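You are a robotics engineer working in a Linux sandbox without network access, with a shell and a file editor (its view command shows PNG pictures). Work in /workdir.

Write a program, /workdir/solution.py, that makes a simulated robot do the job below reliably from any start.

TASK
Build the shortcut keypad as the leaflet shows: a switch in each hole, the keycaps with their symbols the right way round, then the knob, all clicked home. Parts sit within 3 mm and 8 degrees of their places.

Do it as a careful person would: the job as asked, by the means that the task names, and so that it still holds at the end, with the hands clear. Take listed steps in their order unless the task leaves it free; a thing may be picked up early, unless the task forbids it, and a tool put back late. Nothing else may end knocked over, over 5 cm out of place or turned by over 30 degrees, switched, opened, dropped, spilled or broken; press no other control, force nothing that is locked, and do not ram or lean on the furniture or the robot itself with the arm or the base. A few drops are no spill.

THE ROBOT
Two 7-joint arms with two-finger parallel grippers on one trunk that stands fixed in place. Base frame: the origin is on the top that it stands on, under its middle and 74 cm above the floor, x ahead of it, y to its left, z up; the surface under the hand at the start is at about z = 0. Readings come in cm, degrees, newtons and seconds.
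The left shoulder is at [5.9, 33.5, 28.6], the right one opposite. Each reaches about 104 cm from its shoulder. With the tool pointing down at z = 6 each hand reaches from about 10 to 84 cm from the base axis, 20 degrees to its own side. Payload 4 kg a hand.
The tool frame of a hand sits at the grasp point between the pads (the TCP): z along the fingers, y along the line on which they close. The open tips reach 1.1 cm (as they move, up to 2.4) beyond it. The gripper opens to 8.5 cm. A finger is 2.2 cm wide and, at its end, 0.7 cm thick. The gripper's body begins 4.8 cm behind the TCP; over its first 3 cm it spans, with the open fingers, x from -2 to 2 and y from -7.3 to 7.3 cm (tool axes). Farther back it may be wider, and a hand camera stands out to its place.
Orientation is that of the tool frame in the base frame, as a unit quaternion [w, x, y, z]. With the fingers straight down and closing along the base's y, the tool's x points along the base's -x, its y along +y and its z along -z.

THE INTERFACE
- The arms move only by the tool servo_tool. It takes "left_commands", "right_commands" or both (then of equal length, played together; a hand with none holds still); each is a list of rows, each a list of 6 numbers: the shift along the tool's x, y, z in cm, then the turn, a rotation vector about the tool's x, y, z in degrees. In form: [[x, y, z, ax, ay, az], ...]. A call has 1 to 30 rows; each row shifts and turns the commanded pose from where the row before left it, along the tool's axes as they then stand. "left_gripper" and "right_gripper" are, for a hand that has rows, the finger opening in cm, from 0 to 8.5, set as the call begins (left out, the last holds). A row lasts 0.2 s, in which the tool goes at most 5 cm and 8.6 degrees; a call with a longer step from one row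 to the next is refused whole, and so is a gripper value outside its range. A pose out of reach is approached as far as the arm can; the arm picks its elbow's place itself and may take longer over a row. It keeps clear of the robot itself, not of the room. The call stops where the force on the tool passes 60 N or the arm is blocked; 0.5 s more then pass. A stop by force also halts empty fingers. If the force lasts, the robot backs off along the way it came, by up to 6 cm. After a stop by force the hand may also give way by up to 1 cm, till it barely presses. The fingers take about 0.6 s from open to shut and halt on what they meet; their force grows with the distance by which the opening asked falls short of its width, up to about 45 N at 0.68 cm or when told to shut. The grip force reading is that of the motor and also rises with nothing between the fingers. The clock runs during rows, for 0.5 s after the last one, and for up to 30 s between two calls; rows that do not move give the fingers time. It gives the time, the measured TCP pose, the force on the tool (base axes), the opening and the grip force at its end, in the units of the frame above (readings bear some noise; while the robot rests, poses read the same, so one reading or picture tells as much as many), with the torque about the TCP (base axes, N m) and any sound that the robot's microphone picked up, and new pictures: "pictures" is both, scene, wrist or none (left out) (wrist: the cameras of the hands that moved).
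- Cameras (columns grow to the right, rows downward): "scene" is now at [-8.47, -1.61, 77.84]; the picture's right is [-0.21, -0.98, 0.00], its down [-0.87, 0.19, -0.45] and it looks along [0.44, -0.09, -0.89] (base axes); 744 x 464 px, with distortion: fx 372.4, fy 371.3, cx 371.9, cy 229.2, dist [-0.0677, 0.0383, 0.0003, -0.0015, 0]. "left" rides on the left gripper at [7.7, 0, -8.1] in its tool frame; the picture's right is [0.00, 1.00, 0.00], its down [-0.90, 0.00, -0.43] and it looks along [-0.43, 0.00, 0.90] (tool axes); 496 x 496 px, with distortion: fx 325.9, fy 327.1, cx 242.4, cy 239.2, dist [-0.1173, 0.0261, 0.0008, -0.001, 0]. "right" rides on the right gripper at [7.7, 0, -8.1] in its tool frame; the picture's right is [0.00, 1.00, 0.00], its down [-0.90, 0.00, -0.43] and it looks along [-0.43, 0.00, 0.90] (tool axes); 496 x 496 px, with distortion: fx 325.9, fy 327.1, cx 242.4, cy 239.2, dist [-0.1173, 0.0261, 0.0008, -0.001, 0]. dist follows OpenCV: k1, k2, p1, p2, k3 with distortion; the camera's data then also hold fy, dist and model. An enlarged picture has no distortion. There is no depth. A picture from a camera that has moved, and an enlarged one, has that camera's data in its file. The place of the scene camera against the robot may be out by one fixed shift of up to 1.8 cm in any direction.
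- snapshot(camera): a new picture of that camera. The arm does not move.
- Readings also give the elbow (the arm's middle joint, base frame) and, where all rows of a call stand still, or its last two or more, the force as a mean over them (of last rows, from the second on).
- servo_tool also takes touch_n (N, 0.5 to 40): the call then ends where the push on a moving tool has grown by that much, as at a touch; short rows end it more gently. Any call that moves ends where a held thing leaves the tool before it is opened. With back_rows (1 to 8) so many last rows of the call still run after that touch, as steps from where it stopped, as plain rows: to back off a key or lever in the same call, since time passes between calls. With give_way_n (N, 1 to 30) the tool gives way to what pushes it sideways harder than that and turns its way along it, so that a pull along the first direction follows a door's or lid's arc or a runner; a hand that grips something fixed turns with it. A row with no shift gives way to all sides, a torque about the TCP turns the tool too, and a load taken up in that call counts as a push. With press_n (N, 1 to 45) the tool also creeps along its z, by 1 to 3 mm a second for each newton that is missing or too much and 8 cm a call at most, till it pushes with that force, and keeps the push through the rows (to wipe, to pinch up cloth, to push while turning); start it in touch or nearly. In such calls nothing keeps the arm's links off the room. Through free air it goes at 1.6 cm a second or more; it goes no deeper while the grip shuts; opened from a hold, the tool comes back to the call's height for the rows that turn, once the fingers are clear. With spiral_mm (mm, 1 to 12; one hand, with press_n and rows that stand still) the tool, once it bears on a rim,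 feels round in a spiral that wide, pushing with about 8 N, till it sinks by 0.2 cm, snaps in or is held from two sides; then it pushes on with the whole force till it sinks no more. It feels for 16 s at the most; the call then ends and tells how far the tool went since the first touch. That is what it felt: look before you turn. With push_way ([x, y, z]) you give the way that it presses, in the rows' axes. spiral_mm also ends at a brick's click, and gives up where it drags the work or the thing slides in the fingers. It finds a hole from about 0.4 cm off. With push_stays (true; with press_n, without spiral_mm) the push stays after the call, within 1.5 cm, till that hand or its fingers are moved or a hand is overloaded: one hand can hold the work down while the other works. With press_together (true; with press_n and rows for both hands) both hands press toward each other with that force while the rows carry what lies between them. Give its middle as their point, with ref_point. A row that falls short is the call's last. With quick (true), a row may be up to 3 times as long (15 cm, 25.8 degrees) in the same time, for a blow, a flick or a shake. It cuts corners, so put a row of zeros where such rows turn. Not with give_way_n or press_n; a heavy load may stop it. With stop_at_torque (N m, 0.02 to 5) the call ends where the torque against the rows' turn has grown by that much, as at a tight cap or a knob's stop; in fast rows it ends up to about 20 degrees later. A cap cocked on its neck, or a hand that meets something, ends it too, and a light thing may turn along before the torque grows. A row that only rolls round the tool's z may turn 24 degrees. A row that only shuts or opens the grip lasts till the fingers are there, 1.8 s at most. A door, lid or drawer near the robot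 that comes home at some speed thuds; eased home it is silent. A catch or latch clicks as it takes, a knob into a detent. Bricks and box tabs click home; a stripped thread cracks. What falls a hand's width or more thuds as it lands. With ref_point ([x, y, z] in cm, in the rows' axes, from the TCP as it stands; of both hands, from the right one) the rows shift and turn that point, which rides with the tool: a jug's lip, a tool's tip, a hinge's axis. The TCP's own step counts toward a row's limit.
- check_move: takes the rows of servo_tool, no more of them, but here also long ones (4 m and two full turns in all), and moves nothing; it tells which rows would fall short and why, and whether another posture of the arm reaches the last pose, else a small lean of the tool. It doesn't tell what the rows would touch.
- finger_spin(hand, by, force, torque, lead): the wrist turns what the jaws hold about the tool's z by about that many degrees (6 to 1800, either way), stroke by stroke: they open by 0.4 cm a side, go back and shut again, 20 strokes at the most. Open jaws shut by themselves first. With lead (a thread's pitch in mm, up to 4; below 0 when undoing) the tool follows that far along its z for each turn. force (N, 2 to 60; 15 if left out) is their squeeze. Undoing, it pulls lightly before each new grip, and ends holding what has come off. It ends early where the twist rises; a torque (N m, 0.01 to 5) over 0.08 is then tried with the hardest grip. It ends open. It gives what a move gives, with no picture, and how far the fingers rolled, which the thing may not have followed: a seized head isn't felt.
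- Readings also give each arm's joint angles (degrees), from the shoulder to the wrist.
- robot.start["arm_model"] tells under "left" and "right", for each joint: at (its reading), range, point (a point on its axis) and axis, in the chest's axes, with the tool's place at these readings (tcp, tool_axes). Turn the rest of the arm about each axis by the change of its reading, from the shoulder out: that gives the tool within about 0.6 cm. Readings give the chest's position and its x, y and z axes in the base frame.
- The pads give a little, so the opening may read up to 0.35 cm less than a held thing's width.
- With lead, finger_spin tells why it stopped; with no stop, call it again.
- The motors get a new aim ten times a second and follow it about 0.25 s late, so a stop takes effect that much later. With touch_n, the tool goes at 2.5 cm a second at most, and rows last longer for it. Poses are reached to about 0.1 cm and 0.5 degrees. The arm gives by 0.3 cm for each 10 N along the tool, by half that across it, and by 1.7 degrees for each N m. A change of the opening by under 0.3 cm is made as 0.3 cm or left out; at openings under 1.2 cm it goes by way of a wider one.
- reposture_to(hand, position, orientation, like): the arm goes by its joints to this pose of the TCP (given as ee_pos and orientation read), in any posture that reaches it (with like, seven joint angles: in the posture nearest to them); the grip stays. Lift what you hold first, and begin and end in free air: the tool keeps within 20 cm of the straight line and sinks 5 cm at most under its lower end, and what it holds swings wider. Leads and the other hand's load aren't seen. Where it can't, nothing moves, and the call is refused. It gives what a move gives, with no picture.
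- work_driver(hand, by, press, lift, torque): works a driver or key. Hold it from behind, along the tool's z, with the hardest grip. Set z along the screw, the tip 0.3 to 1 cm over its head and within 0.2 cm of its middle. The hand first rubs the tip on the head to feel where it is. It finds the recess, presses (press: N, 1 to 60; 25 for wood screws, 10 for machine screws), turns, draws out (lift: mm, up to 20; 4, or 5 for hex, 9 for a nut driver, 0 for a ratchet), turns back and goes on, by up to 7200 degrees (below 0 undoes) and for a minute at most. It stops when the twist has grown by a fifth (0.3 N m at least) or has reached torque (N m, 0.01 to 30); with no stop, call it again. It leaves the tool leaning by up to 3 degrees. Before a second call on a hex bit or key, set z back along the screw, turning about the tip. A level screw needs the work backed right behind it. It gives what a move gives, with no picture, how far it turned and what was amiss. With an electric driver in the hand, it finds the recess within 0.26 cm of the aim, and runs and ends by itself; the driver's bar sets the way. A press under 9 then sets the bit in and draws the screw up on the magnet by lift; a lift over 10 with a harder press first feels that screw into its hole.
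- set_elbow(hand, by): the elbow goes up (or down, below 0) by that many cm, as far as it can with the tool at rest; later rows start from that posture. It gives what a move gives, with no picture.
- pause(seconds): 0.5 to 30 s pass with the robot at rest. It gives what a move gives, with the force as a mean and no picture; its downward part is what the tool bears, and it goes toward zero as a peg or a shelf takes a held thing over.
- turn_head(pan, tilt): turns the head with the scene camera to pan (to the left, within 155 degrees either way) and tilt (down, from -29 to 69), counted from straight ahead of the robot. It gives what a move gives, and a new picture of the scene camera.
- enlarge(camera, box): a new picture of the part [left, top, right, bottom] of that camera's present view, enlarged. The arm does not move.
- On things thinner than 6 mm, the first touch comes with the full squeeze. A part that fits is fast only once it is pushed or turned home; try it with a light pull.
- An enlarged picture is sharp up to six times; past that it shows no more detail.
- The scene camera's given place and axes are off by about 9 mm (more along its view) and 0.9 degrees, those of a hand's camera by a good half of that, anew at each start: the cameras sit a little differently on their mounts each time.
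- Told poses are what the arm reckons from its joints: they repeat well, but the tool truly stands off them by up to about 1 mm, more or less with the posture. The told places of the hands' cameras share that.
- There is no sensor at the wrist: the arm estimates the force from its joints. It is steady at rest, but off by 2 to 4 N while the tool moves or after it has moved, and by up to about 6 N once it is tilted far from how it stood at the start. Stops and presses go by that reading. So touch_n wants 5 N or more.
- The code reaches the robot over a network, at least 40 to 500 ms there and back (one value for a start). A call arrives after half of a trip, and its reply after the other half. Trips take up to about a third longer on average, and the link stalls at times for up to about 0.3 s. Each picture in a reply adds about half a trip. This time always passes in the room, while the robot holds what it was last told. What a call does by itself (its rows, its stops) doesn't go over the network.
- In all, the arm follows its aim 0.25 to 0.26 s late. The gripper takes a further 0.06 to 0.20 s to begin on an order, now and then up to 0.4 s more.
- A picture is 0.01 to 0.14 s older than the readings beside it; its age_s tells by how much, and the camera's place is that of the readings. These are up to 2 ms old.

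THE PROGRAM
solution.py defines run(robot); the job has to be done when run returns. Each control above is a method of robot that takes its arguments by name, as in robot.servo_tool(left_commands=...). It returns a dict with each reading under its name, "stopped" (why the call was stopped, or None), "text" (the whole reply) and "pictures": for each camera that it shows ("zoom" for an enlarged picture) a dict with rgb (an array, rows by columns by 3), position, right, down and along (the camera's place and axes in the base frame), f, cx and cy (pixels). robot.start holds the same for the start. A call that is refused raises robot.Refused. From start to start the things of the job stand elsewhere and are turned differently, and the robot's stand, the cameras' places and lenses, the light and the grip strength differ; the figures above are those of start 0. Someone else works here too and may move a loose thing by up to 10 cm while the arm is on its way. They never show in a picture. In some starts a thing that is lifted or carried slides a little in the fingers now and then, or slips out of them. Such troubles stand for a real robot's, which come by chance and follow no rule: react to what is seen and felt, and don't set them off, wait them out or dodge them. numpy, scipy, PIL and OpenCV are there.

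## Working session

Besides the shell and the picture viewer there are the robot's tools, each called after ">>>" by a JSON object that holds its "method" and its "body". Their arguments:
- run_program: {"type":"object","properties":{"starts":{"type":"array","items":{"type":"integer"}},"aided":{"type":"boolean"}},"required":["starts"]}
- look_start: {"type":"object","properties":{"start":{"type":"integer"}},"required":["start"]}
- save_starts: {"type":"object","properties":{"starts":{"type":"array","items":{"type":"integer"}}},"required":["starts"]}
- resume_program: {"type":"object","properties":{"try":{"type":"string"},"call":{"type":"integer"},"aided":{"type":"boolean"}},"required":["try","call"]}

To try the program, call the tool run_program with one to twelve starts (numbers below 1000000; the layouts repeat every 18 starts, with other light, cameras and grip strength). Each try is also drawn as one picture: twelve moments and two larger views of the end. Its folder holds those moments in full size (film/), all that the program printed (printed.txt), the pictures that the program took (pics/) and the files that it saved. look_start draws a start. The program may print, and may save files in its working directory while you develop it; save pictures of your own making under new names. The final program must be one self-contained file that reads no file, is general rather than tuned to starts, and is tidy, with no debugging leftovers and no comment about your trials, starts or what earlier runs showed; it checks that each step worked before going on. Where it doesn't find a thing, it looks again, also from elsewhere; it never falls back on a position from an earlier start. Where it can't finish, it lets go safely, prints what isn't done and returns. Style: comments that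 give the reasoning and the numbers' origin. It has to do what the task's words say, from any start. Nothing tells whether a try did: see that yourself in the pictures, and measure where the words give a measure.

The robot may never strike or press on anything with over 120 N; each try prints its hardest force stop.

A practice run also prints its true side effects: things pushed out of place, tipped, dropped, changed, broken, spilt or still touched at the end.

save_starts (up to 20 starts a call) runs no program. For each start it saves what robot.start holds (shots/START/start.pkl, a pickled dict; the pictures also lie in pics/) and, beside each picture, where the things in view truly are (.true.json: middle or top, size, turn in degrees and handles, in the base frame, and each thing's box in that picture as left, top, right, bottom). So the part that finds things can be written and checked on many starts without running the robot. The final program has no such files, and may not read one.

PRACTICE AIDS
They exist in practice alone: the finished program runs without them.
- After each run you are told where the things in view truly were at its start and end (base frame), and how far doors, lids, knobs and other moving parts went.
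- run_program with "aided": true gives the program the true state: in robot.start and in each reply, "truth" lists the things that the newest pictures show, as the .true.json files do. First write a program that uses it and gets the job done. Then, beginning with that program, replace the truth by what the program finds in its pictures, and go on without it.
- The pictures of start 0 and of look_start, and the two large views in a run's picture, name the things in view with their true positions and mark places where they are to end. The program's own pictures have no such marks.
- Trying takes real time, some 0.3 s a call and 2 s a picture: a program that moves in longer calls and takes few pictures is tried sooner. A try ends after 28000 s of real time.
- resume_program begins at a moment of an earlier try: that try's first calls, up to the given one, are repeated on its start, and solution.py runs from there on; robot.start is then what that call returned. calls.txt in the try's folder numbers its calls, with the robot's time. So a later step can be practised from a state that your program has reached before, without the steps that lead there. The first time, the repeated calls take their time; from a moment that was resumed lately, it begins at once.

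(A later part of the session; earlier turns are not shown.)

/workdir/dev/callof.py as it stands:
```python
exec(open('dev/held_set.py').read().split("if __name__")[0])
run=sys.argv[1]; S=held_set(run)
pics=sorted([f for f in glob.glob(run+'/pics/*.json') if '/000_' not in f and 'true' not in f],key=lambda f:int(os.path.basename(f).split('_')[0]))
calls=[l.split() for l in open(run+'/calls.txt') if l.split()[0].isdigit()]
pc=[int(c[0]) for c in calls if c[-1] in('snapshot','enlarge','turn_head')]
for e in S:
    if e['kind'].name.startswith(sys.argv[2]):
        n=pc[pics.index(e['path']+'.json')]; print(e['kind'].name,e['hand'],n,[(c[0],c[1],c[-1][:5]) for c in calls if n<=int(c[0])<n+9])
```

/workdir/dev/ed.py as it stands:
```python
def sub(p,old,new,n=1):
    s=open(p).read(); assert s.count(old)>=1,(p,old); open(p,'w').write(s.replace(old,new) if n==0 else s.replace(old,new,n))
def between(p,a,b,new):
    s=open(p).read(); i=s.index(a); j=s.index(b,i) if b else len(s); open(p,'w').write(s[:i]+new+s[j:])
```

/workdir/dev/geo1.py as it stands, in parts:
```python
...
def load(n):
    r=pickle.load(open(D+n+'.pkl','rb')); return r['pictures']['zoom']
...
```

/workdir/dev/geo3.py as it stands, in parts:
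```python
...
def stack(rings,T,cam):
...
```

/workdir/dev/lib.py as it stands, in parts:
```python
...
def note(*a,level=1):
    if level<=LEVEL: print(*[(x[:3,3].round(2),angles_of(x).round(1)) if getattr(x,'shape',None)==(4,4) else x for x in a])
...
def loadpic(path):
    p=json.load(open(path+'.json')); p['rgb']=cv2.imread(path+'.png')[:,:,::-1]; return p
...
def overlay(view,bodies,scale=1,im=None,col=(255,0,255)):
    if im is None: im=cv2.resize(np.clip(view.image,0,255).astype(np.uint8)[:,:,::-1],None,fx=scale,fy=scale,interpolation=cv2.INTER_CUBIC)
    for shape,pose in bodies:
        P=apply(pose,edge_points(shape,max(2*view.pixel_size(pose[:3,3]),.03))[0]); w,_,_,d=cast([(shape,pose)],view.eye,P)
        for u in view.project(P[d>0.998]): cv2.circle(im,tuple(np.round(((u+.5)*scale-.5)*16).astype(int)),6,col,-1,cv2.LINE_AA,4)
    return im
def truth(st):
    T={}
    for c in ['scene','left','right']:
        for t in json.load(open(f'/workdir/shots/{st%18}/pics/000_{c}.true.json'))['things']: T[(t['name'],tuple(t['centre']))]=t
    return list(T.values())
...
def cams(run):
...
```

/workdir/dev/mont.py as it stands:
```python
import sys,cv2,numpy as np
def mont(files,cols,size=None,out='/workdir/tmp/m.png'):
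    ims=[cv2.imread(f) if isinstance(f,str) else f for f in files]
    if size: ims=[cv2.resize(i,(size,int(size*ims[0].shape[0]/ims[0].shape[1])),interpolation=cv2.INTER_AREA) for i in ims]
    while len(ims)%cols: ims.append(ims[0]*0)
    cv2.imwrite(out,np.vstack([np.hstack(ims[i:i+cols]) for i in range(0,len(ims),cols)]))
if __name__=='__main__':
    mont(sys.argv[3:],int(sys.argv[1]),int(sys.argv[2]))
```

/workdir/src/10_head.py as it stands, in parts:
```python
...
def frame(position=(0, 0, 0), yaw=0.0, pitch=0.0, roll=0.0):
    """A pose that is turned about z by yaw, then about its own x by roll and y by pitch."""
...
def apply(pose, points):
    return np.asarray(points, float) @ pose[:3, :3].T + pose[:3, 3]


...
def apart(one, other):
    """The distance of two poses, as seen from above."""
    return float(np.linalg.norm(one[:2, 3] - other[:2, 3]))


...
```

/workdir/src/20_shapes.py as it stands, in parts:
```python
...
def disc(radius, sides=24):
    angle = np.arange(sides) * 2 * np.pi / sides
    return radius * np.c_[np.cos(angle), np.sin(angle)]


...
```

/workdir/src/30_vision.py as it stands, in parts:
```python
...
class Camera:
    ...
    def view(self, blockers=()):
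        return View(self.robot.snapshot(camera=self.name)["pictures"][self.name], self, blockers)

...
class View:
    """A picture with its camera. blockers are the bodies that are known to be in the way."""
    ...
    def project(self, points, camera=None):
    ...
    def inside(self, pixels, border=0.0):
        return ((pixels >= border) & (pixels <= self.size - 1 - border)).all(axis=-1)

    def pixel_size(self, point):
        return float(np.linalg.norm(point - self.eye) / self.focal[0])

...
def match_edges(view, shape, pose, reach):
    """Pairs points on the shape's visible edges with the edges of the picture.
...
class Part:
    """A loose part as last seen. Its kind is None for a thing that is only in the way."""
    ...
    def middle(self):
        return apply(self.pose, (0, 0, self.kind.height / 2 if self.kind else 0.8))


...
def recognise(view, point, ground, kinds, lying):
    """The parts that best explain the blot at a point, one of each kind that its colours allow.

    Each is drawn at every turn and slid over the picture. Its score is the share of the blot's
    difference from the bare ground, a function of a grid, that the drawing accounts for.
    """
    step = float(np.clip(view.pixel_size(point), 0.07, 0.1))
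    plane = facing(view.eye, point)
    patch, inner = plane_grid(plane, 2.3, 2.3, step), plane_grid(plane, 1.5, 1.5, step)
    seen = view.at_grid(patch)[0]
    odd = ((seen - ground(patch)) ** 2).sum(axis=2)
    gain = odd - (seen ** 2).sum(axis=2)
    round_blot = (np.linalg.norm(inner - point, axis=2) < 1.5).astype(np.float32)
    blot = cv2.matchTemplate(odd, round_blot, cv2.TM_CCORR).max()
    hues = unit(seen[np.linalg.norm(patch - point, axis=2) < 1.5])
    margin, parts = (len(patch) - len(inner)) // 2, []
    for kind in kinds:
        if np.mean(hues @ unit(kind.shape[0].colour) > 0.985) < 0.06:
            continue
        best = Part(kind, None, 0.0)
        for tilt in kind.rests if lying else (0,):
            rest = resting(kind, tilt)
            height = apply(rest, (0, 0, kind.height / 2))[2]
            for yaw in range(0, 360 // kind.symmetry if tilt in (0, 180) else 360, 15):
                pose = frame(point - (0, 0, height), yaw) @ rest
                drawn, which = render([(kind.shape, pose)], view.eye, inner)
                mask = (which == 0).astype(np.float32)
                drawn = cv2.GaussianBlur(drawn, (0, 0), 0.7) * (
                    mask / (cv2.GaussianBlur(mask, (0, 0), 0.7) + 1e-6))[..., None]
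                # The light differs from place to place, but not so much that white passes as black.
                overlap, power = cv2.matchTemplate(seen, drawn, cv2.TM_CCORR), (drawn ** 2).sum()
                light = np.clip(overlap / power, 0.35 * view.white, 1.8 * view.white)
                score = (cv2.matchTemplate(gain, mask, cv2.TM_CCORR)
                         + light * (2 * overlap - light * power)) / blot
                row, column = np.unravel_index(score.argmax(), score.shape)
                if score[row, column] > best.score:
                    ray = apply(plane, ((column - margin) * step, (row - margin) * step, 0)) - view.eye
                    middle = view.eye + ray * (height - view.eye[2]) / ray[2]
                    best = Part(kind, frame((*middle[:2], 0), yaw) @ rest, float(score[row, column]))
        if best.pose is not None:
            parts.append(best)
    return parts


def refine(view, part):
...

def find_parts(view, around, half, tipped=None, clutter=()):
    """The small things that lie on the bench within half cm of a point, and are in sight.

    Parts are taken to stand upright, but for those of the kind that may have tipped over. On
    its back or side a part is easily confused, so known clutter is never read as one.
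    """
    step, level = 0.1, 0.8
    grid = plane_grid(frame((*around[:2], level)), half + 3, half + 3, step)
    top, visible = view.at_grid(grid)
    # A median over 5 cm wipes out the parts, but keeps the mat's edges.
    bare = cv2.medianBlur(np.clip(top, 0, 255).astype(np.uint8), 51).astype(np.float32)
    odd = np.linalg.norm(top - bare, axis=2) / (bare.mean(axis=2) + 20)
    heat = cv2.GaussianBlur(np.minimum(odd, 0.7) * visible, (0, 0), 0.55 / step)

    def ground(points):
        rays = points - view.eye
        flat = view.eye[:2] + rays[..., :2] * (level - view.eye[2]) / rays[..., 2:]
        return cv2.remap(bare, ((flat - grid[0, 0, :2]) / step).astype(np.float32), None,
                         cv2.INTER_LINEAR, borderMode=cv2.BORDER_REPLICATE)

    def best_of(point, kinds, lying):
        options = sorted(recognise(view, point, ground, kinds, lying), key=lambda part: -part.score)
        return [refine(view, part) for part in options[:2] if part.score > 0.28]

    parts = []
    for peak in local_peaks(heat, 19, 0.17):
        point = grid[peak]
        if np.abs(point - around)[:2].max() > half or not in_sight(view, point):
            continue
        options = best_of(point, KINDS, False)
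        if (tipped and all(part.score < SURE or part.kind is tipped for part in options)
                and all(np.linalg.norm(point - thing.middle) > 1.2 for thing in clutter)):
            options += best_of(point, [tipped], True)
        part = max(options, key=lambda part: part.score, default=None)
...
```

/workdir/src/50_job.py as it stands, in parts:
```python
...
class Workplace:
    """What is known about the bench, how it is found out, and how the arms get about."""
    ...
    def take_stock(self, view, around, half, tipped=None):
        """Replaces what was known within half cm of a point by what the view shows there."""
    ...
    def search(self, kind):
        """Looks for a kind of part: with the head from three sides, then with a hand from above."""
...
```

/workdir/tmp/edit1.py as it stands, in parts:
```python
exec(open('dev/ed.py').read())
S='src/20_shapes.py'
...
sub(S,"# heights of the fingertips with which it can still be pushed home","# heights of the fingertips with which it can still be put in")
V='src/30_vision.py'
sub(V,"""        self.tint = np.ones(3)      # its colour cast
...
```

View /workdir/runs/016_start5/film.png

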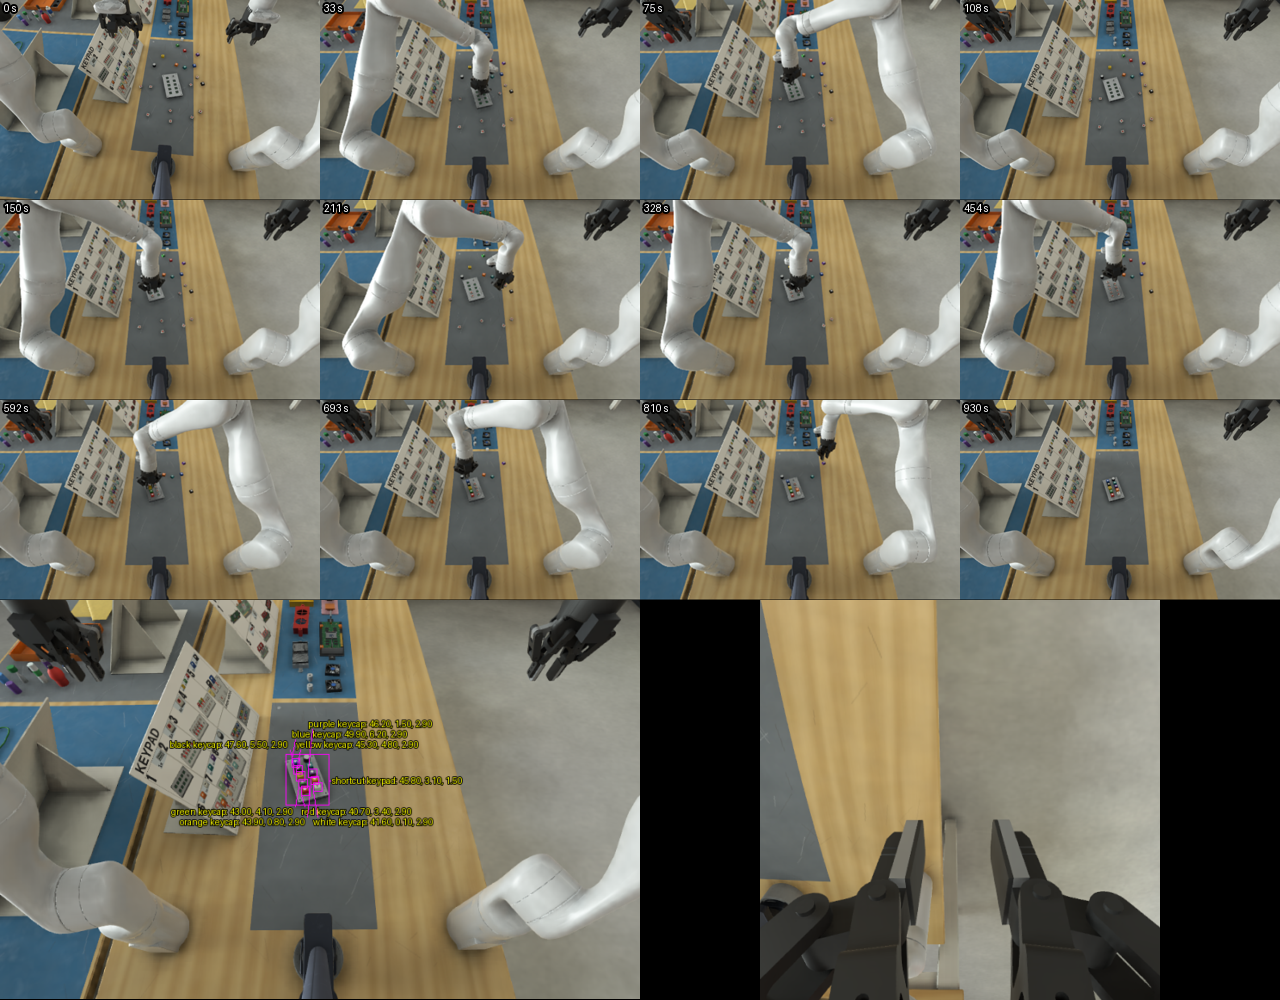

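```bash
cd /workdir && grep -v "~" runs/016_start5/log.txt | head -24 | cut -c1-220; ls runs/016_start1/pics | grep right.png | sort -n | tail -3
```

```text
   19  find_keypad [0.61, 0.55, 0.54, 0.52] (43.33 -0.63 1.60 | -165.0 0.0 0.0)
   23  leaflet [ 52.   21.9 356.8] [0.72, 0.72, 0.72, 0.4, 0.38, 0.33, 0.38, 0.29]
   32  find_keypad [0.96, 0.87, 0.68, 0.66] (42.14 -1.00 2.08 | 14.3 -0.0 0.0)
   41  find_keypad [0.96, 0.87, 0.57, 0.57] (42.12 -1.02 2.00 | 14.3 0.0 0.1)
   45  find_keypad [0.96, 0.85, 0.84, 0.75] (41.59 -0.68 2.01 | 14.3 0.0 -0.2)
   48  find_keypad [0.97, 0.87, 0.66, 0.61] (41.91 -0.75 2.00 | 14.4 -0.1 -0.2)
   52  find_keypad [0.96, 0.85, 0.67, 0.64] (42.09 -1.40 2.01 | 14.3 -0.1 0.0)
   56     elbow 4.0 1.7 [-0.06 -0.01  0.    0.23  0.15  0.21]
   57  find_keypad [0.9, 0.79, 0.31, 0.15] (46.08 2.77 2.00 | 16.3 0.1 0.2)
   61  find_keypad [0.93, 0.81, 0.46, 0.43] (45.66 2.80 2.08 | 16.3 -0.3 -0.0)
   69  find_keypad [0.93, 0.81, 0.73, 0.72] (45.46 3.49 2.02 | 16.4 -0.0 0.0)
   70  calibrate left 4 [ 0.383  0.021  0.471 -0.166  0.148 -0.096 -0.527 -0.037  0.231] rms px 0.14 [1.04 1.01 0.95] 0.06 1.0 [226. 224. 228. 224.]
   70  keypad (41.64 -1.16 1.60 | 14.5 -0.0 0.0)
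   77  find_keypad [0.96, 0.85, 0.35, 0.32] (46.56 3.77 2.61 | 16.6 -0.3 0.4)
   86  find_keypad [0.94, 0.83, 0.45, 0.44] (46.50 3.71 2.42 | 16.6 -0.2 -0.0)
   91     elbow 7.1 1.4 [ 0.03  0.02 -0.03 -0.45 -0.1   0.06]
   93  find_keypad [0.48, 0.39, 0.37, 0.34] (44.79 3.66 1.73 | 16.3 -3.5 0.7)
   96  find_keypad [0.93, 0.81, 0.27, 0.27] (45.92 4.12 2.45 | 16.7 -0.1 0.3)
  101  find_keypad [0.96, 0.87, 0.36, 0.36] (46.72 3.15 2.41 | 16.7 -0.3 0.1)
  105  find_keypad [0.72, 0.64, 0.37, 0.36] (46.04 2.71 1.89 | 12.9 0.7 3.7)
  110  find_keypad [0.66, 0.56, 0.4, 0.37] (45.24 2.28 1.88 | 15.1 -3.6 3.2)
  111  calibrate right 5 [-0.14   0.364  1.136  0.219  0.169 -0.365 -0.942 -0.355 -0.068] rms px 0.24 [1.05 1.01 0.95] 0.12 1.0 [214. 220. 225. 190. 202.]
  111  keypad (45.76 3.16 1.60 | 16.5 -0.0 0.0)
  116  find_keypad [0.81, 0.74, 0.54, 0.54] (47.21 3.83 1.60 | 17.0 -0.0 0.0)
548_right.png
549_right.png
552_right.png
```

```bash
cd /workdir && python dev/mont.py 2 496 runs/016_start1/pics/548_right.png runs/016_start1/pics/552_right.png; ls runs/016_start1/pics | sort -n | tail -12
```

```text
542_zoom.json
542_zoom.png
543_zoom.json
543_zoom.png
544_zoom.json
544_zoom.png
548_right.json
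548_right.png
549_right.json
549_right.png
552_right.json
552_right.png
```

View /workdir/tmp/m.png

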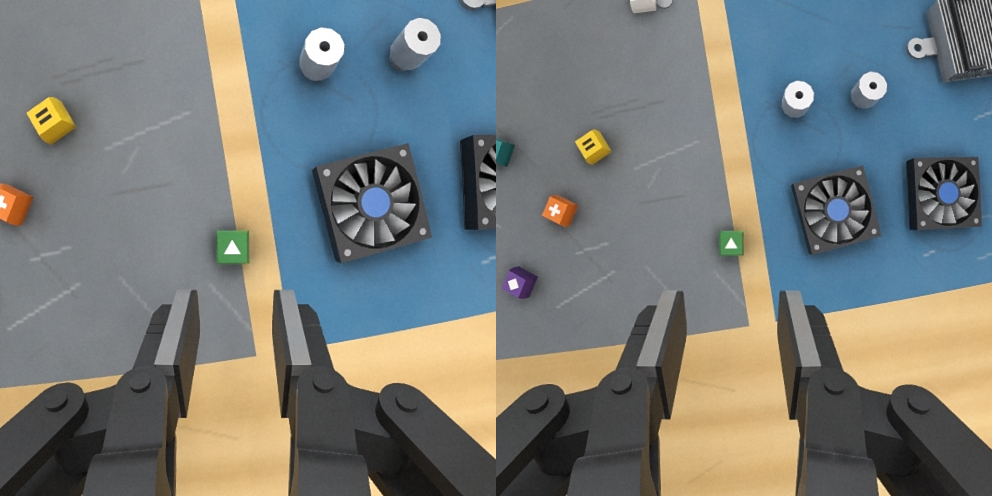

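```bash
cd /workdir && cat > tmp/t.py <<'EOF'
exec(open('dev/lib.py').read())
LEVEL=3
run='runs/016_start1'; C=cams(run)
for n in (548,549):
    v=View(loadpic(f'{run}/pics/{n}_right'),C['right']); v.white=220
    P=find_parts(v,np.array([76.7,-6.7,.6]),6)
    print([(p.kind and p.kind.name,p.middle.round(1)) for p in P])
EOF
python tmp/t.py
```

```text
   blot [78.1 -9.1] 0.64 [('white ', 0, 0.21, (0.32, 0.24, [0.09, 0.08]))]
   blot [82.6 -7.3] 0.56 [('white ', 0, 0.37, (0.32, 0.39, [0.41, 0.34]))]
   blot [82.4 -4.3] 0.54 [('white ', 0, 0.37, (0.31, 0.4, [0.4, 0.27]))]
[(None, array([78.1, -3.2,  0.8])), (None, array([78.1, -9.1,  0.8])), (None, array([ 80.2, -12.5,   0.8])), (None, array([82.6, -7.3,  0.8])), (None, array([82.4, -4.3,  0.8]))]
   blot [78.1 -9.1] 0.64 [('white ', 0, 0.23, (0.32, 0.28, [0.09, 0.08]))]
   blot [82.6 -7.3] 0.56 [('white ', 0, 0.39, (0.32, 0.41, [0.42, 0.32]))]
[(None, array([78.1, -3.2,  0.8])), (None, array([78.1, -9.1,  0.8])), (None, array([ 80.2, -12.5,   0.8])), (None, array([82.6, -7.3,  0.8]))]
```

```bash
cd /workdir && cat > tmp/edit2.py <<'EOF'
exec(open('dev/ed.py').read())
V='src/30_vision.py'
sub(V,'''def find_parts(view, around''','''def bare_ground(top):
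    """A view from above, in cells of 0.1 cm, with the small things wiped out."""
    # A median over 5 cm keeps a mat's edges, but not a narrow strip between two mats. Such a
    # strip is restored by medians along lines, 6.4 cm long.
    levels = np.clip(top, 0, 255).astype(np.uint8)
    bare = cv2.medianBlur(levels, 51).astype(np.float32)
    least = 0.4 * np.linalg.norm(top - bare, axis=2)
    padded = np.pad(levels, ((32, 32), (32, 32), (0, 0)), mode="edge")
    for step in disc(8, 16)[:8]:
        starts = np.round(32 + np.outer(range(-4, 5), step)).astype(int)
        line = np.stack([padded[y:y + top.shape[0], x:x + top.shape[1]] for x, y in starts], axis=-1)
        along = np.sort(line, kind="stable")[..., 4]
        miss = np.linalg.norm(top - along, axis=2)
        bare[miss < least] = along[miss < least]
        least = np.minimum(least, miss)
    return bare


def find_parts(view, around''')
sub(V,'''    # A median over 5 cm wipes out the parts, but keeps the mat's edges.
    bare = cv2.medianBlur(np.clip(top, 0, 255).astype(np.uint8), 51).astype(np.float32)
''','''    bare = bare_ground(top)
''')
EOF
python tmp/edit2.py; cat >> tmp/t.py <<'EOF'
top=np.random.rand(381,381,3).astype(np.float32)*255
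t=time.time(); bare_ground(top); print(time.time()-t)
EOF
python tmp/t.py
cat > dev/survey_test.py <<'EOF'
exec(open('dev/lib.py').read())
# regression of the first survey of runs: scores of the true parts, false parts, unknown things
for run in sys.argv[1:]:
    C=cams(run); st=int(run.split('start')[1]); txt=open(run+'/log.txt').read()
    m=re.findall(r'leaflet \[(.*?)\]',txt)[-1].split(); stand=frame((float(m[0]),float(m[1]),0),float(m[2]))
    m=re.search(r'calibrate scene.*\[\s*([\d.]+)\.?\]',txt); C['scene'].white=float(m[1]) if m else 220
    Z=[f[:-5] for f in sorted(glob.glob(run+'/pics/*_zoom.json'),key=lambda f:int(os.path.basename(f).split('_')[0])) if json.load(open(f))['position'][2]>50][1:10]
    W=Workplace.__new__(Workplace); W.loose=[]; W.clutter=[]; W.fitted=[]; W.stand=stand; W.keypad=C['K']
    t=time.time()
    for f,(x,y) in zip(Z,itertools.product((13,42,71),(-31,0,31))): W.take_stock(View(loadpic(f),C['scene']),np.array([x,y,.8]),16)
    P=[p for p in W.loose if p.kind]; T=[t_ for t_ in truth(st) if 'key' in t_['name'] and 'keypad' not in t_['name'] or 'knob' in t_['name']]
    false=[(p.kind.name,p.middle[:2].round(),round(p.score,2)) for p in P if min(np.linalg.norm(p.middle[:2]-t_['centre'][:2]) for t_ in T)>1]
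    print(run,len(P),'of',len(T),'low',[(p.kind.name[:3],round(p.score,2)) for p in sorted(P,key=lambda p:p.score)[:4]],'false',false,'unknown',len(W.loose)-len(P),round(time.time()-t),'s')
EOF
python dev/survey_test.py runs/014_start* runs/016_start[456]
```

```text
   blot [76.7 -6.9] 0.45 [('green ', 0, 0.66, (0.54, 0.49, [0.94, 0.76, 0.7, 0.78]))]
[(None, array([76.7, -6.9,  0.8]))]
   blot [76.7 -6.9] 0.45 [('green ', 0, 0.67, (0.55, 0.53, [0.94, 0.76, 0.71, 0.79]))]
[(None, array([76.7, -6.9,  0.8]))]
0.7193639278411865
runs/014_start0 19 of 15 low [('swi', 0.79), ('swi', 0.8), ('swi', 0.84), ('swi', 0.85)] false [('knob', array([41.,  3.]), 0.93), ('teal keycap', array([37., -5.]), 0.87), ('orange keycap', array([ 22., -15.]), 0.91), ('purple keycap', array([ 24., -10.]), 0.9)] unknown 18 10 s
runs/014_start1 19 of 15 low [('swi', 0.77), ('swi', 0.83), ('swi', 0.85), ('swi', 0.86)] false [('orange keycap', array([65., -2.]), 0.93), ('teal keycap', array([60.,  3.]), 0.92), ('purple keycap', array([60., -7.]), 0.92), ('knob', array([52.,  7.]), 0.96)] unknown 6 9 s
runs/014_start2 19 of 15 low [('whi', 0.85), ('swi', 0.85), ('swi', 0.85), ('swi', 0.86)] false [('purple keycap', array([71., -8.]), 0.93), ('teal keycap', array([59.,  1.]), 0.89), ('orange keycap', array([53.,  7.]), 0.92), ('knob', array([40., -8.]), 0.94)] unknown 5 9 s
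runs/014_start3 18 of 15 low [('swi', 0.81), ('swi', 0.86), ('swi', 0.86), ('swi', 0.87)] false [('orange keycap', array([60.,  3.]), 0.93), ('purple keycap', array([69., -7.]), 0.92), ('teal keycap', array([66.,  1.]), 0.93), ('knob', array([42.,  1.]), 0.93)] unknown 4 9 s
runs/016_start4 19 of 15 low [('swi', 0.79), ('swi', 0.83), ('swi', 0.83), ('swi', 0.84)] false [('orange keycap', array([ 53., -12.]), 0.92), ('knob', array([39.,  6.]), 0.95), ('teal keycap', array([53., -6.]), 0.89), ('purple keycap', array([ 42., -32.]), 0.94)] unknown 11 10 s
runs/016_start5 19 of 15 low [('swi', 0.82), ('swi', 0.83), ('swi', 0.85), ('swi', 0.86)] false [('orange keycap', array([56., -3.]), 0.92), ('purple keycap', array([ 66., -16.]), 0.96), ('knob', array([55., 10.]), 0.96), ('teal keycap', array([55., -8.]), 0.92)] unknown 7 10 s
runs/016_start6 19 of 15 low [('swi', 0.82), ('swi', 0.86), ('swi', 0.86), ('swi', 0.87)] false [('orange keycap', array([64., -1.]), 0.93), ('teal keycap', array([58., -2.]), 0.91), ('knob', array([49.,  5.]), 0.96), ('purple keycap', array([ 52., -20.]), 0.92)] unknown 5 9 s
```

```bash
cd /workdir && cat > tmp/t.py <<'EOF'
exec(open('dev/lib.py').read())
LEVEL=3
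run='runs/016_start1'; C=cams(run)
v=View(loadpic(f'{run}/pics/548_right'),C['right']); v.white=220
_r=refine; R=[]
def refine(v,p):
    q=_r(v,p); R.append((p,q)); return q
P=find_parts(v,np.array([76.7,-6.7,.6]),6)
p,q=R[0]; note(p.pose,q.pose)
ims=[]
for i,pose in enumerate((None,p.pose,q.pose)):
    im=overlay(v,[(p.kind.shape,pose)] if i else [],8); c=(v.project(p.middle)*8).astype(int)
    cv2.imwrite(f'tmp/h{i}.png',im[c[1]-200:c[1]+200,c[0]-200:c[0]+200])
pts,f,a,w=match_edges(v,p.kind.shape,q.pose,1.5); print(len(w),np.unique(pts[:,2].round(2),return_counts=True),w.round(1))
print(((v.project(apply(q.pose,pts))-f)*a).sum(1).round(1))
EOF
python tmp/t.py; python dev/mont.py 3 400 tmp/h0.png tmp/h1.png tmp/h2.png
```

```text
   blot [76.7 -6.9] 0.45 [('green ', 0, 0.66, (0.54, 0.49, [0.94, 0.76, 0.7, 0.78]))]
(array([76.74, -6.86,  0.  ]), array([-165.,   -0.,    0.])) (array([76.74, -6.84,  0.  ]), array([-160.6,    0. ,   -0. ]))
57 (array([0.3 , 0.4 , 0.83, 1.18, 1.26, 1.27]), array([ 2, 20,  1,  1, 18, 15])) [0.  1.  1.  0.8 0.7 0.  0.4 0.7 0.3 0.3 0.5 0.1 1.  1.  1.  1.  0.  0.
 0.1 0.5 1.  1.  0.  0.  0.  0.  0.  0.3 0.3 1.  1.  1.  1.  0.  0.  0.
 0.1 0.7 0.6 0.4 1.  0.4 1.  1.  1.  1.  1.  1.  1.  1.  1.  1.  1.  1.
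 1.  1.  1. ]
[ 2.   1.1 -0.3 -0.  -1.8 -0.9 -0.5  1.5  0.5 -0.9 -1.7 -1.5  1.9  0.4
 -1.2 -0.2  1.5  1.3  1.8  1.1 -0.4 -1.7  1.1 -0.9  0.1  0.8  2.  -0.7
 -1.1  1.  -0.6  0.2 -1.6 -0.5  0.2 -0.3 -1.3  0.5 -0.3  1.  -1.4  1.7
 -0.3 -0.2  0.   0.1  0.2 -0.4 -0.3 -0.2 -0.1 -0.  -0.5 -0.3 -0.2  0.
  0.2]
```

View /workdir/tmp/m.png

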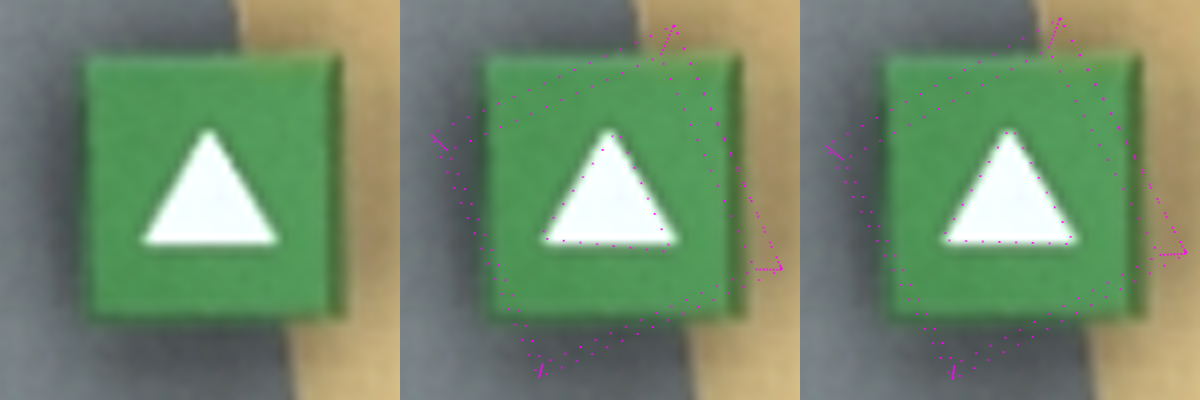

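```bash
cd /workdir && cat > tmp/edit3.py <<'EOF'
exec(open('dev/ed.py').read())
V='src/30_vision.py'
sub(V,'''    """The parts that best explain the blot at a point, one of each kind that its colours allow.

    Each is drawn''','''    """Readings of the blot at a point: the four best for each kind that its colours allow.

    Each kind is drawn''')
sub(V,'''at every turn and slid over the picture. Its score is the share of the blot's
    difference from the bare ground,''','''at every turn and slid over the picture. The score is the share of the
    blot's difference from the bare ground,''')
sub(V,"margin, parts = (len(patch)","margin, readings = (len(patch)")
sub(V,"        best = Part(kind, None, 0.0)\n","        parts = []\n")
between(V,"                if score[row, column] > best.score:","def refine(",'''                ray = apply(plane, ((column - margin) * step, (row - margin) * step, 0)) - view.eye
                middle = view.eye + ray * (height - view.eye[2]) / ray[2]
                parts.append(Part(kind, frame((*middle[:2], 0), yaw) @ rest, float(score[row, column])))
        readings.append(sorted(parts, key=lambda part: -part.score)[:4])
    return sorted(readings, key=lambda parts: -parts[0].score)


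''')
between(V,"        options = sorted(recognise(","    parts = []\n    for peak",'''        options = []
        for readings in recognise(view, point, ground, kinds, lying)[:2]:
            # A triangle fits its symbol at three turns; only the outline tells them apart.
            for part in readings:
                if part.score > 0.28:
                    options.append(refine(view, part))
                    if options[-1].score > 0.85:
                        break
        return options

''')
EOF
python tmp/edit3.py; python tmp/t.py | head -1; sed -i 's/if min(np.linalg.norm(p.middle\[:2\]-t_\[.centre.\]\[:2\]) for t_ in T)>1\]/if min(np.linalg.norm(p.middle[:2]-t_["centre"][:2]) for t_ in T)>1 and p.kind.name[:3] not in "kno tea ora pur"]/' dev/survey_test.py; python dev/survey_test.py runs/014_start* runs/016_start[456]; grep -n "survey" runs/014_start3/log.txt | head -3 | cut -c1-700
```

```text
   blot [76.7 -6.9] 0.45 [('green ', 0, 0.78, (0.53, 0.84, [0.97, 0.8, 0.74, 0.8])), ('green ', 0, 0.7, (0.52, 0.64, [0.93, 0.76, 0.7, 0.78]))]
runs/014_start0 19 of 15 low [('swi', 0.79), ('swi', 0.8), ('swi', 0.84), ('swi', 0.85)] false [] unknown 18 9 s
runs/014_start1 19 of 15 low [('swi', 0.77), ('swi', 0.83), ('swi', 0.85), ('swi', 0.86)] false [] unknown 6 8 s
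runs/014_start2 19 of 15 low [('whi', 0.85), ('swi', 0.85), ('swi', 0.85), ('swi', 0.86)] false [] unknown 5 9 s
runs/014_start3 18 of 15 low [('swi', 0.81), ('swi', 0.86), ('swi', 0.86), ('swi', 0.87)] false [] unknown 4 11 s
runs/016_start4 19 of 15 low [('swi', 0.79), ('swi', 0.83), ('swi', 0.83), ('swi', 0.84)] false [] unknown 11 13 s
runs/016_start5 19 of 15 low [('swi', 0.82), ('swi', 0.84), ('swi', 0.85), ('swi', 0.86)] false [] unknown 7 13 s
runs/016_start6 19 of 15 low [('swi', 0.82), ('swi', 0.86), ('swi', 0.86), ('swi', 0.87)] false [] unknown 5 11 s
42:  116  survey [('ora', [60, 3], 0.93, 0), ('whi', [78, 2], 0.9, 0), ('red', [63, -13], 0.94, 0), ('bla', [61, -4], 0.93, 0), ('tea', [66, 1], 0.92, 0), ('pur', [69, -7], 0.92, 0), ('swi', [62, 12], 0.9, 0), ('gre', [62, -19], 0.92, 0), ('yel', [55, -7], 0.9, 0), ('kno', [42, 1], 0.93, 0), ('blu', [52, -13], 0.91, 0), ('swi', [29, 2], 0.87, 0), ('swi', [44, 10], 0.86, 0), ('swi', [34, 14], 0.88, 0), ('swi', [48, 5], 0.89, 0), ('swi', [31, -22], 0.81, 0), ('swi', [21, -2], 0.87, 0), ('swi', [25, 11], 0.87, 0)]
259:  447  survey [('ora', [60, 3], 0.93, 0), ('whi', [78, 2], 0.91, 0), ('red', [63, -13], 0.95, 0), ('bla', [61, -4], 0.94, 0), ('tea', [66, 1], 0.92, 0), ('pur', [69, -7], 0.93, 0), ('gre', [62, -19], 0.93, 0), ('yel', [55, -7], 0.92, 0), ('kno', [42, 1], 0.94, 0), ('blu', [52, -13], 0.91, 0)]
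260:  478  survey [('ora', [60, 3], 0.92, 0), ('whi', [78, 2], 0.87, 0), ('red', [63, -13], 0.94, 0), ('bla', [61, -3], 0.92, 0), ('pur', [69, -7], 0.93, 0), ('tea', [65, 1], 0.92, 0), ('gre', [62, -19], 0.93, 0), ('yel', [55, -7], 0.92, 0), ('kno', [42, 1], 0.95, 0), ('blu', [52, -13], 0.91, 0), ('swi', [56, -18], 0.84, 0)]
```

```bash
cd /workdir && grep -A42 "=== step 8" runs/016_start4/log.txt | grep -v settle | cut -c1-250; ls runs/016_start4/pics | sort -n | grep -E "^(3[4-9]|4[0-2])[0-9]_(left|right).png" | tr '\n' ' '
```

```text
  427  === step 8 switch
  427     check left [[6, -21, 9, 93, 180], [6, -21, 7, 93, 180], [6, -21, 3, 93, 180], [6, -21, 7, 93, 180], [32, -9, 8, 25, 180], [32, -9, 4, 25, 180]] row 2, 3, 4, 5, 6 (row 2: the arm would meet the other arm; short by 4.1 cm and 18.0 degrees; an
  428     check left [[29, -9, 8, 149, 180], [6, -21, 9, 93, 180], [6, -21, 7, 93, 180], [6, -21, 3, 93, 180], [6, -21, 7, 93, 180], [32, -9, 8, 25, 180], [32, -9, 4, 25, 180]] row 2, 3, 4, 5, 6 (row 2: the arm would meet the other arm; short by 4.0 
  428     check left [[29, -9, 8, 205, 180], [29, -9, 8, 93, 180], [6, -21, 9, 93, 180], [6, -21, 7, 93, 180], [6, -21, 3, 93, 180], [6, -21, 7, 93, 180], [32, -9, 8, 25, 180], [32, -9, 4, 25, 180]] row 4, 5, 6, 7, 8 (row 4: the arm would meet the ro
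  429     check left [[32, 0, 8, 149, 180], [6, -21, 9, 93, 180], [6, -21, 7, 93, 180], [6, -21, 3, 93, 180], [6, -21, 7, 93, 180], [32, -9, 8, 25, 180], [32, -9, 4, 25, 180]] row 2, 3, 4, 5, 6 (row 2: the arm would meet the robot's body; short by 3.
  429     check left [[6, -21, 9, 93, 180], [6, -21, 7, 93, 180], [6, -21, 3, 93, 180], [6, -21, 7, 93, 180], [32, -9, 8, 205, 180], [32, -9, 4, 205, 180]] row 2, 3, 4, 5, 6 (row 2: the arm would meet the other arm; short by 4.1 cm and 18.0 degrees; 
  429     check left [[29, -9, 8, 149, 180], [6, -21, 9, 93, 180], [6, -21, 7, 93, 180], [6, -21, 3, 93, 180], [6, -21, 7, 93, 180], [32, -9, 8, 205, 180], [32, -9, 4, 205, 180]] row 2, 3, 4, 5, 6 (row 2: the arm would meet the other arm; short by 4.
  430     check left [[29, -9, 8, 205, 180], [29, -9, 8, 93, 180], [6, -21, 9, 93, 180], [6, -21, 7, 93, 180], [6, -21, 3, 93, 180], [6, -21, 7, 93, 180], [32, -9, 8, 205, 180], [32, -9, 4, 205, 180]] row 4, 5, 6, 7, 8 (row 4: the arm would meet the 
  430     check left [[32, 0, 8, 149, 180], [6, -21, 9, 93, 180], [6, -21, 7, 93, 180], [6, -21, 3, 93, 180], [6, -21, 7, 93, 180], [32, -9, 8, 205, 180], [32, -9, 4, 205, 180]] row 2, 3, 4, 5, 6 (row 2: the arm would meet the robot's body; short by 
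  430  plan left switch (6.41 -20.86 0.00 | 3.2 0.0 -0.0) grip (6.41 -20.86 2.92 | -176.8 180.0 0.0) to (32.22 -9.34 4.01 | -154.9 -180.0 -0.0) home 161
  430~   travel left (6.41 -20.86 8.92 | -176.8 180.0 0.0) 1 [59.8, 40.0, -1.6, 94.2, 1.5, 45.9, -87.1]
  433    seen [('swi', [6.3, -20.8], 0.8)] [(0.48, 0.96, [0.95])]
  434  plan left switch (6.30 -20.79 0.00 | 2.9 0.0 0.0) grip (6.30 -20.79 2.92 | -177.1 180.0 0.0) to (32.22 -9.34 4.01 | -154.9 -180.0 -0.0) home 11
  434~   travel left (6.30 -20.79 7.32 | -177.1 180.0 0.0) 1 [86.8, 44.0, -5.1, 83.6, 5.0, 52.7, -96.9]
  438~    sink 7 2.34 [0.4, -0.1, 2.9] stopped in row 20 (left hand): the force on the tool changed by as muc
  438    bench True 0.02
  440    gripped 0.6 (6.34 -20.78 2.94 | -177.1 179.9 -0.0) 1.43 17.7 [-0.3, -0.9, 1.0]
  441~   travel left (32.22 -9.34 7.31 | -154.9 -180.0 -0.0) 1 [86.5, 45.0, -5.0, 84.9, 4.4, 50.3, -95.8]
  444     STOP stopped in row 6 (left hand): the held thing left the tool; the commanded pose is now the measured one (26.57 -11.78 7.21 | -159.9 -179.8 -0.2)
  444  TROUBLE Trouble('the left arm was stopped: stopped in row 6 (left hand): the held thing left the tool; the commanded pose is now the measured one')
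  445~   travel left (16.02 -9.53 7.33 | -159.9 -179.8 0.0) 1 [64.6, 40.5, -1.0, 94.9, 1.0, 44.7, -86.2]
  450~    sink 7 2.38 [-0.8, 0.3, 1.5] None
  453~   travel left (45.00 43.00 38.00 | 180.0 180.0 0.0) 3 [76.7, 34.0, 0.2, 106.0, -0.1, 40.1, -96.5]
  479  survey [('red', [61, -12], 0.95, 0), ('whi', [55, -2], 0.93, 0), ('ora', [53, -12], 0.92, 0), ('yel', [41, -10], 0.9, 0), ('kno', [39, 6], 0.95, 0), ('tea', [53, -6], 0.89, 0), ('blu', [44, -4], 0.91, 0), ('bla', [47, -25], 0.94, 0), ('pur', [
  498  survey [('red', [62, -12], 0.94, 0), ('whi', [56, -2], 0.93, 0), ('ora', [53, -12], 0.92, 0), ('yel', [41, -10], 0.9, 0), ('kno', [39, 6], 0.92, 0), ('tea', [53, -6], 0.91, 0), ('blu', [44, -4], 0.9, 0), ('bla', [47, -25], 0.92, 0), ('pur', [4
  519  survey [('red', [61, -12], 0.95, 0), ('whi', [55, -2], 0.94, 0), ('ora', [53, -12], 0.91, 0), ('yel', [41, -10], 0.89, 0), ('kno', [39, 6], 0.93, 0), ('tea', [53, -6], 0.91, 0), ('blu', [44, -4], 0.91, 0), ('bla', [47, -25], 0.93, 0), ('pur', 
  519~   travel right (29.32 -8.82 18.00 | -133.9 180.0 0.0) 1 [-12.6, 12.0, 3.0, 79.4, -0.7, 88.7, 15.3]
  523~   travel right (29.32 -26.82 18.00 | -164.5 180.0 0.0) 1 [25.8, 15.2, -24.4, 116.8, 8.1, 49.5, -8.7]
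  525~   travel right (11.32 -8.82 18.00 | -103.0 180.0 0.0) 1 [4.3, 1.9, -10.2, 131.4, 0.4, 46.6, 0.7]
  529~   travel right (47.32 -8.82 18.00 | -149.5 180.0 0.0) 1 [37.2, 5.3, -42.3, 129.5, 5.0, 46.8, -6.0]
  533~   travel right (45.00 -43.00 38.00 | 180.0 180.0 0.0) 1 [19.3, 31.6, -16.9, 90.0, 10.1, 60.3, -8.5]
  536~   travel left (29.32 9.18 18.00 | 133.5 180.0 0.0) 2 [18.0, 13.6, 42.9, 80.6, -9.0, 89.2, 24.6]
  541~   travel right (11.32 -26.82 18.00 | -130.9 180.0 0.0) None [-16.3, 12.2, -2.0, 79.3, 0.3, 88.6, 14.5]
  541     check left [[11, -27, 18, 95, 180]] row 2 (row 2: the arm would meet the other arm; short by 5.5 cm and 5.0 degrees; no clear posture reaches the last pose fr
  541     check left [[29, -9, 18, 114, 180], [11, -27, 18, 95, 180]] row 2 (row 2: the arm would meet the other arm; short by 4.8 cm and 3.0 degrees; no clear posture reaches the last pose fr
  542     check left [[29, -9, 18, 134, 180], [29, -9, 18, 95, 180], [11, -27, 18, 95, 180]] row 3 (row 3: the arm would meet the other arm; short by 5.2 cm and 0.0 degrees; no clear posture reaches the last pose fr
  542     check left [[32, 0, 18, 114, 180], [11, -27, 18, 95, 180]] row 2 (row 2: the arm would meet the other arm; short by 5.1 cm and 3.0 degrees; no clear posture reaches the last pose fr
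  542~   travel left (11.32 -26.82 18.00 | 94.8 180.0 0.0) None [53.7, 12.8, 10.1, 118.3, -3.0, 48.9, 4.5]
  542~   travel left (45.00 43.00 38.00 | 180.0 180.0 0.0) 2 [53.7, 12.8, 10.1, 118.3, -3.0, 48.9, 4.5]
  546~   travel right (47.32 -26.82 18.00 | -171.0 180.0 0.0) 1 [-16.3, 12.2, -2.0, 79.3, 0.3, 88.6, 14.5]
  549~   travel right (45.00 -43.00 38.00 | 180.0 180.0 0.0) 1 [0.4, 23.5, -11.0, 102.6, 5.3, 54.5, -5.1]
  551~   travel left (11.32 9.18 18.00 | 101.8 180.0 0.0) 2 [17.3, 13.5, 42.7, 80.7, -9.3, 89.0, 25.0]
353_left.png 371_left.png 408_right.png 411_right.png 414_right.png 417_right.png 424_left.png 
```

```bash
cd /workdir && python - <<'EOF'
exec(open('dev/lib.py').read())
run='runs/016_start4'; C=cams(run); ims=[]
for f in sorted(glob.glob(run+'/pics/*.json'),key=lambda f:int(os.path.basename(f).split('_')[0])):
    n=int(os.path.basename(f).split('_')[0])
    if 'true' in f or not 340<n<425: continue
    p=loadpic(f[:-5]); cam=C['scene'] if p['position'][2]>50 else C['left' if 'left' in f else 'right']
    v=View(p,cam); u=v.project(np.array([23,-14.7,.7]))
    if v.inside(u,20) and 'scene' not in f:
        r=int(6/v.pixel_size(np.array([23,-14.7,.7]))); im=cv2.getRectSubPix(np.ascontiguousarray(p['rgb'][:,:,::-1]),(2*r,2*r),tuple(u.tolist()))
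        g=f'tmp/h{len(ims)}.png'; cv2.imwrite(g,cv2.resize(im,(330,330),interpolation=cv2.INTER_CUBIC)); ims.append(g); print(os.path.basename(f),v.eye.round())
os.system('python dev/mont.py 4 330 '+' '.join(ims[:8]))
EOF
grep -n "444\|445" runs/016_start4/calls.txt | head -3; python dev/callof.py 2>/dev/null; grep "survey" runs/016_start4/log.txt | sed -n 2,4p | grep -o "('swi[^)]*)"; grep -E "plan |seen" runs/016_start4/log.txt | tail -12 | cut -c1-200
```

```text
371_left.json [23. -6. 17.]
377_zoom.json [-8.  0. 80.]
378_zoom.json [-8.  0. 80.]
387_zoom.json [-8. -3. 80.]
388_zoom.json [-8. -3. 80.]
391_zoom.json [-8. -3. 80.]
398_zoom.json [-9.  4. 80.]
400_zoom.json [-9.  4. 80.]
408_right.json [35. -3. 25.]
411_right.json [ 37. -24.  25.]
414_right.json [13. -1. 25.]
417_right.json [54. -4. 25.]
444:444 510.5 s check_move
445:445 510.5 s check_move
  345    seen [('swi', [13.9, -5.3], 0.86)] [(0.66, 0.95, [0.96])]
  345  plan left switch (13.89 -5.27 -0.00 | 66.7 -0.0 0.0) grip (13.89 -5.27 2.92 | 156.7 180.0 0.0) to (27.86 -11.39 4.03 | -155.0 -180.0 -0.0) home 24
  389  plan left switch (28.24 7.99 -0.00 | 31.9 0.0 -0.0) grip (28.24 7.99 2.92 | -148.1 180.0 0.0) to (30.04 -10.40 4.00 | -154.9 -180.0 -0.0) home 100
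  391    seen [('kno', [38.8, 6.0], 0.94), ('swi', [28.2, 8.0], 0.88)] [(0.69, 0.98, [0.95])]
  391  plan left switch (28.21 8.01 0.00 | 32.6 0.0 -0.0) grip (28.21 8.01 2.92 | -147.4 180.0 0.0) to (30.04 -10.40 4.00 | -154.9 -180.0 -0.0) home 104
  430  plan left switch (6.41 -20.86 0.00 | 3.2 0.0 -0.0) grip (6.41 -20.86 2.92 | -176.8 180.0 0.0) to (32.22 -9.34 4.01 | -154.9 -180.0 -0.0) home 161
  433    seen [('swi', [6.3, -20.8], 0.8)] [(0.48, 0.96, [0.95])]
  434  plan left switch (6.30 -20.79 0.00 | 2.9 0.0 0.0) grip (6.30 -20.79 2.92 | -177.1 180.0 0.0) to (32.22 -9.34 4.01 | -154.9 -180.0 -0.0) home 11
  626  plan right switch (10.40 -2.54 1.20 | 45.4 136.6 0.8) grip (11.43 -1.48 2.56 | -134.6 140.0 0.0) to (35.38 -23.25 1.94 | -64.9 -130.0 0.0) aside 293
  629    seen [] []
 1164  plan right switch (10.30 -2.43 1.20 | 45.6 136.6 0.9) grip (11.33 -1.37 2.57 | -134.4 140.0 0.0) to (35.38 -23.25 1.94 | -64.9 -130.0 0.0) aside 298
 1167    seen [] []
```

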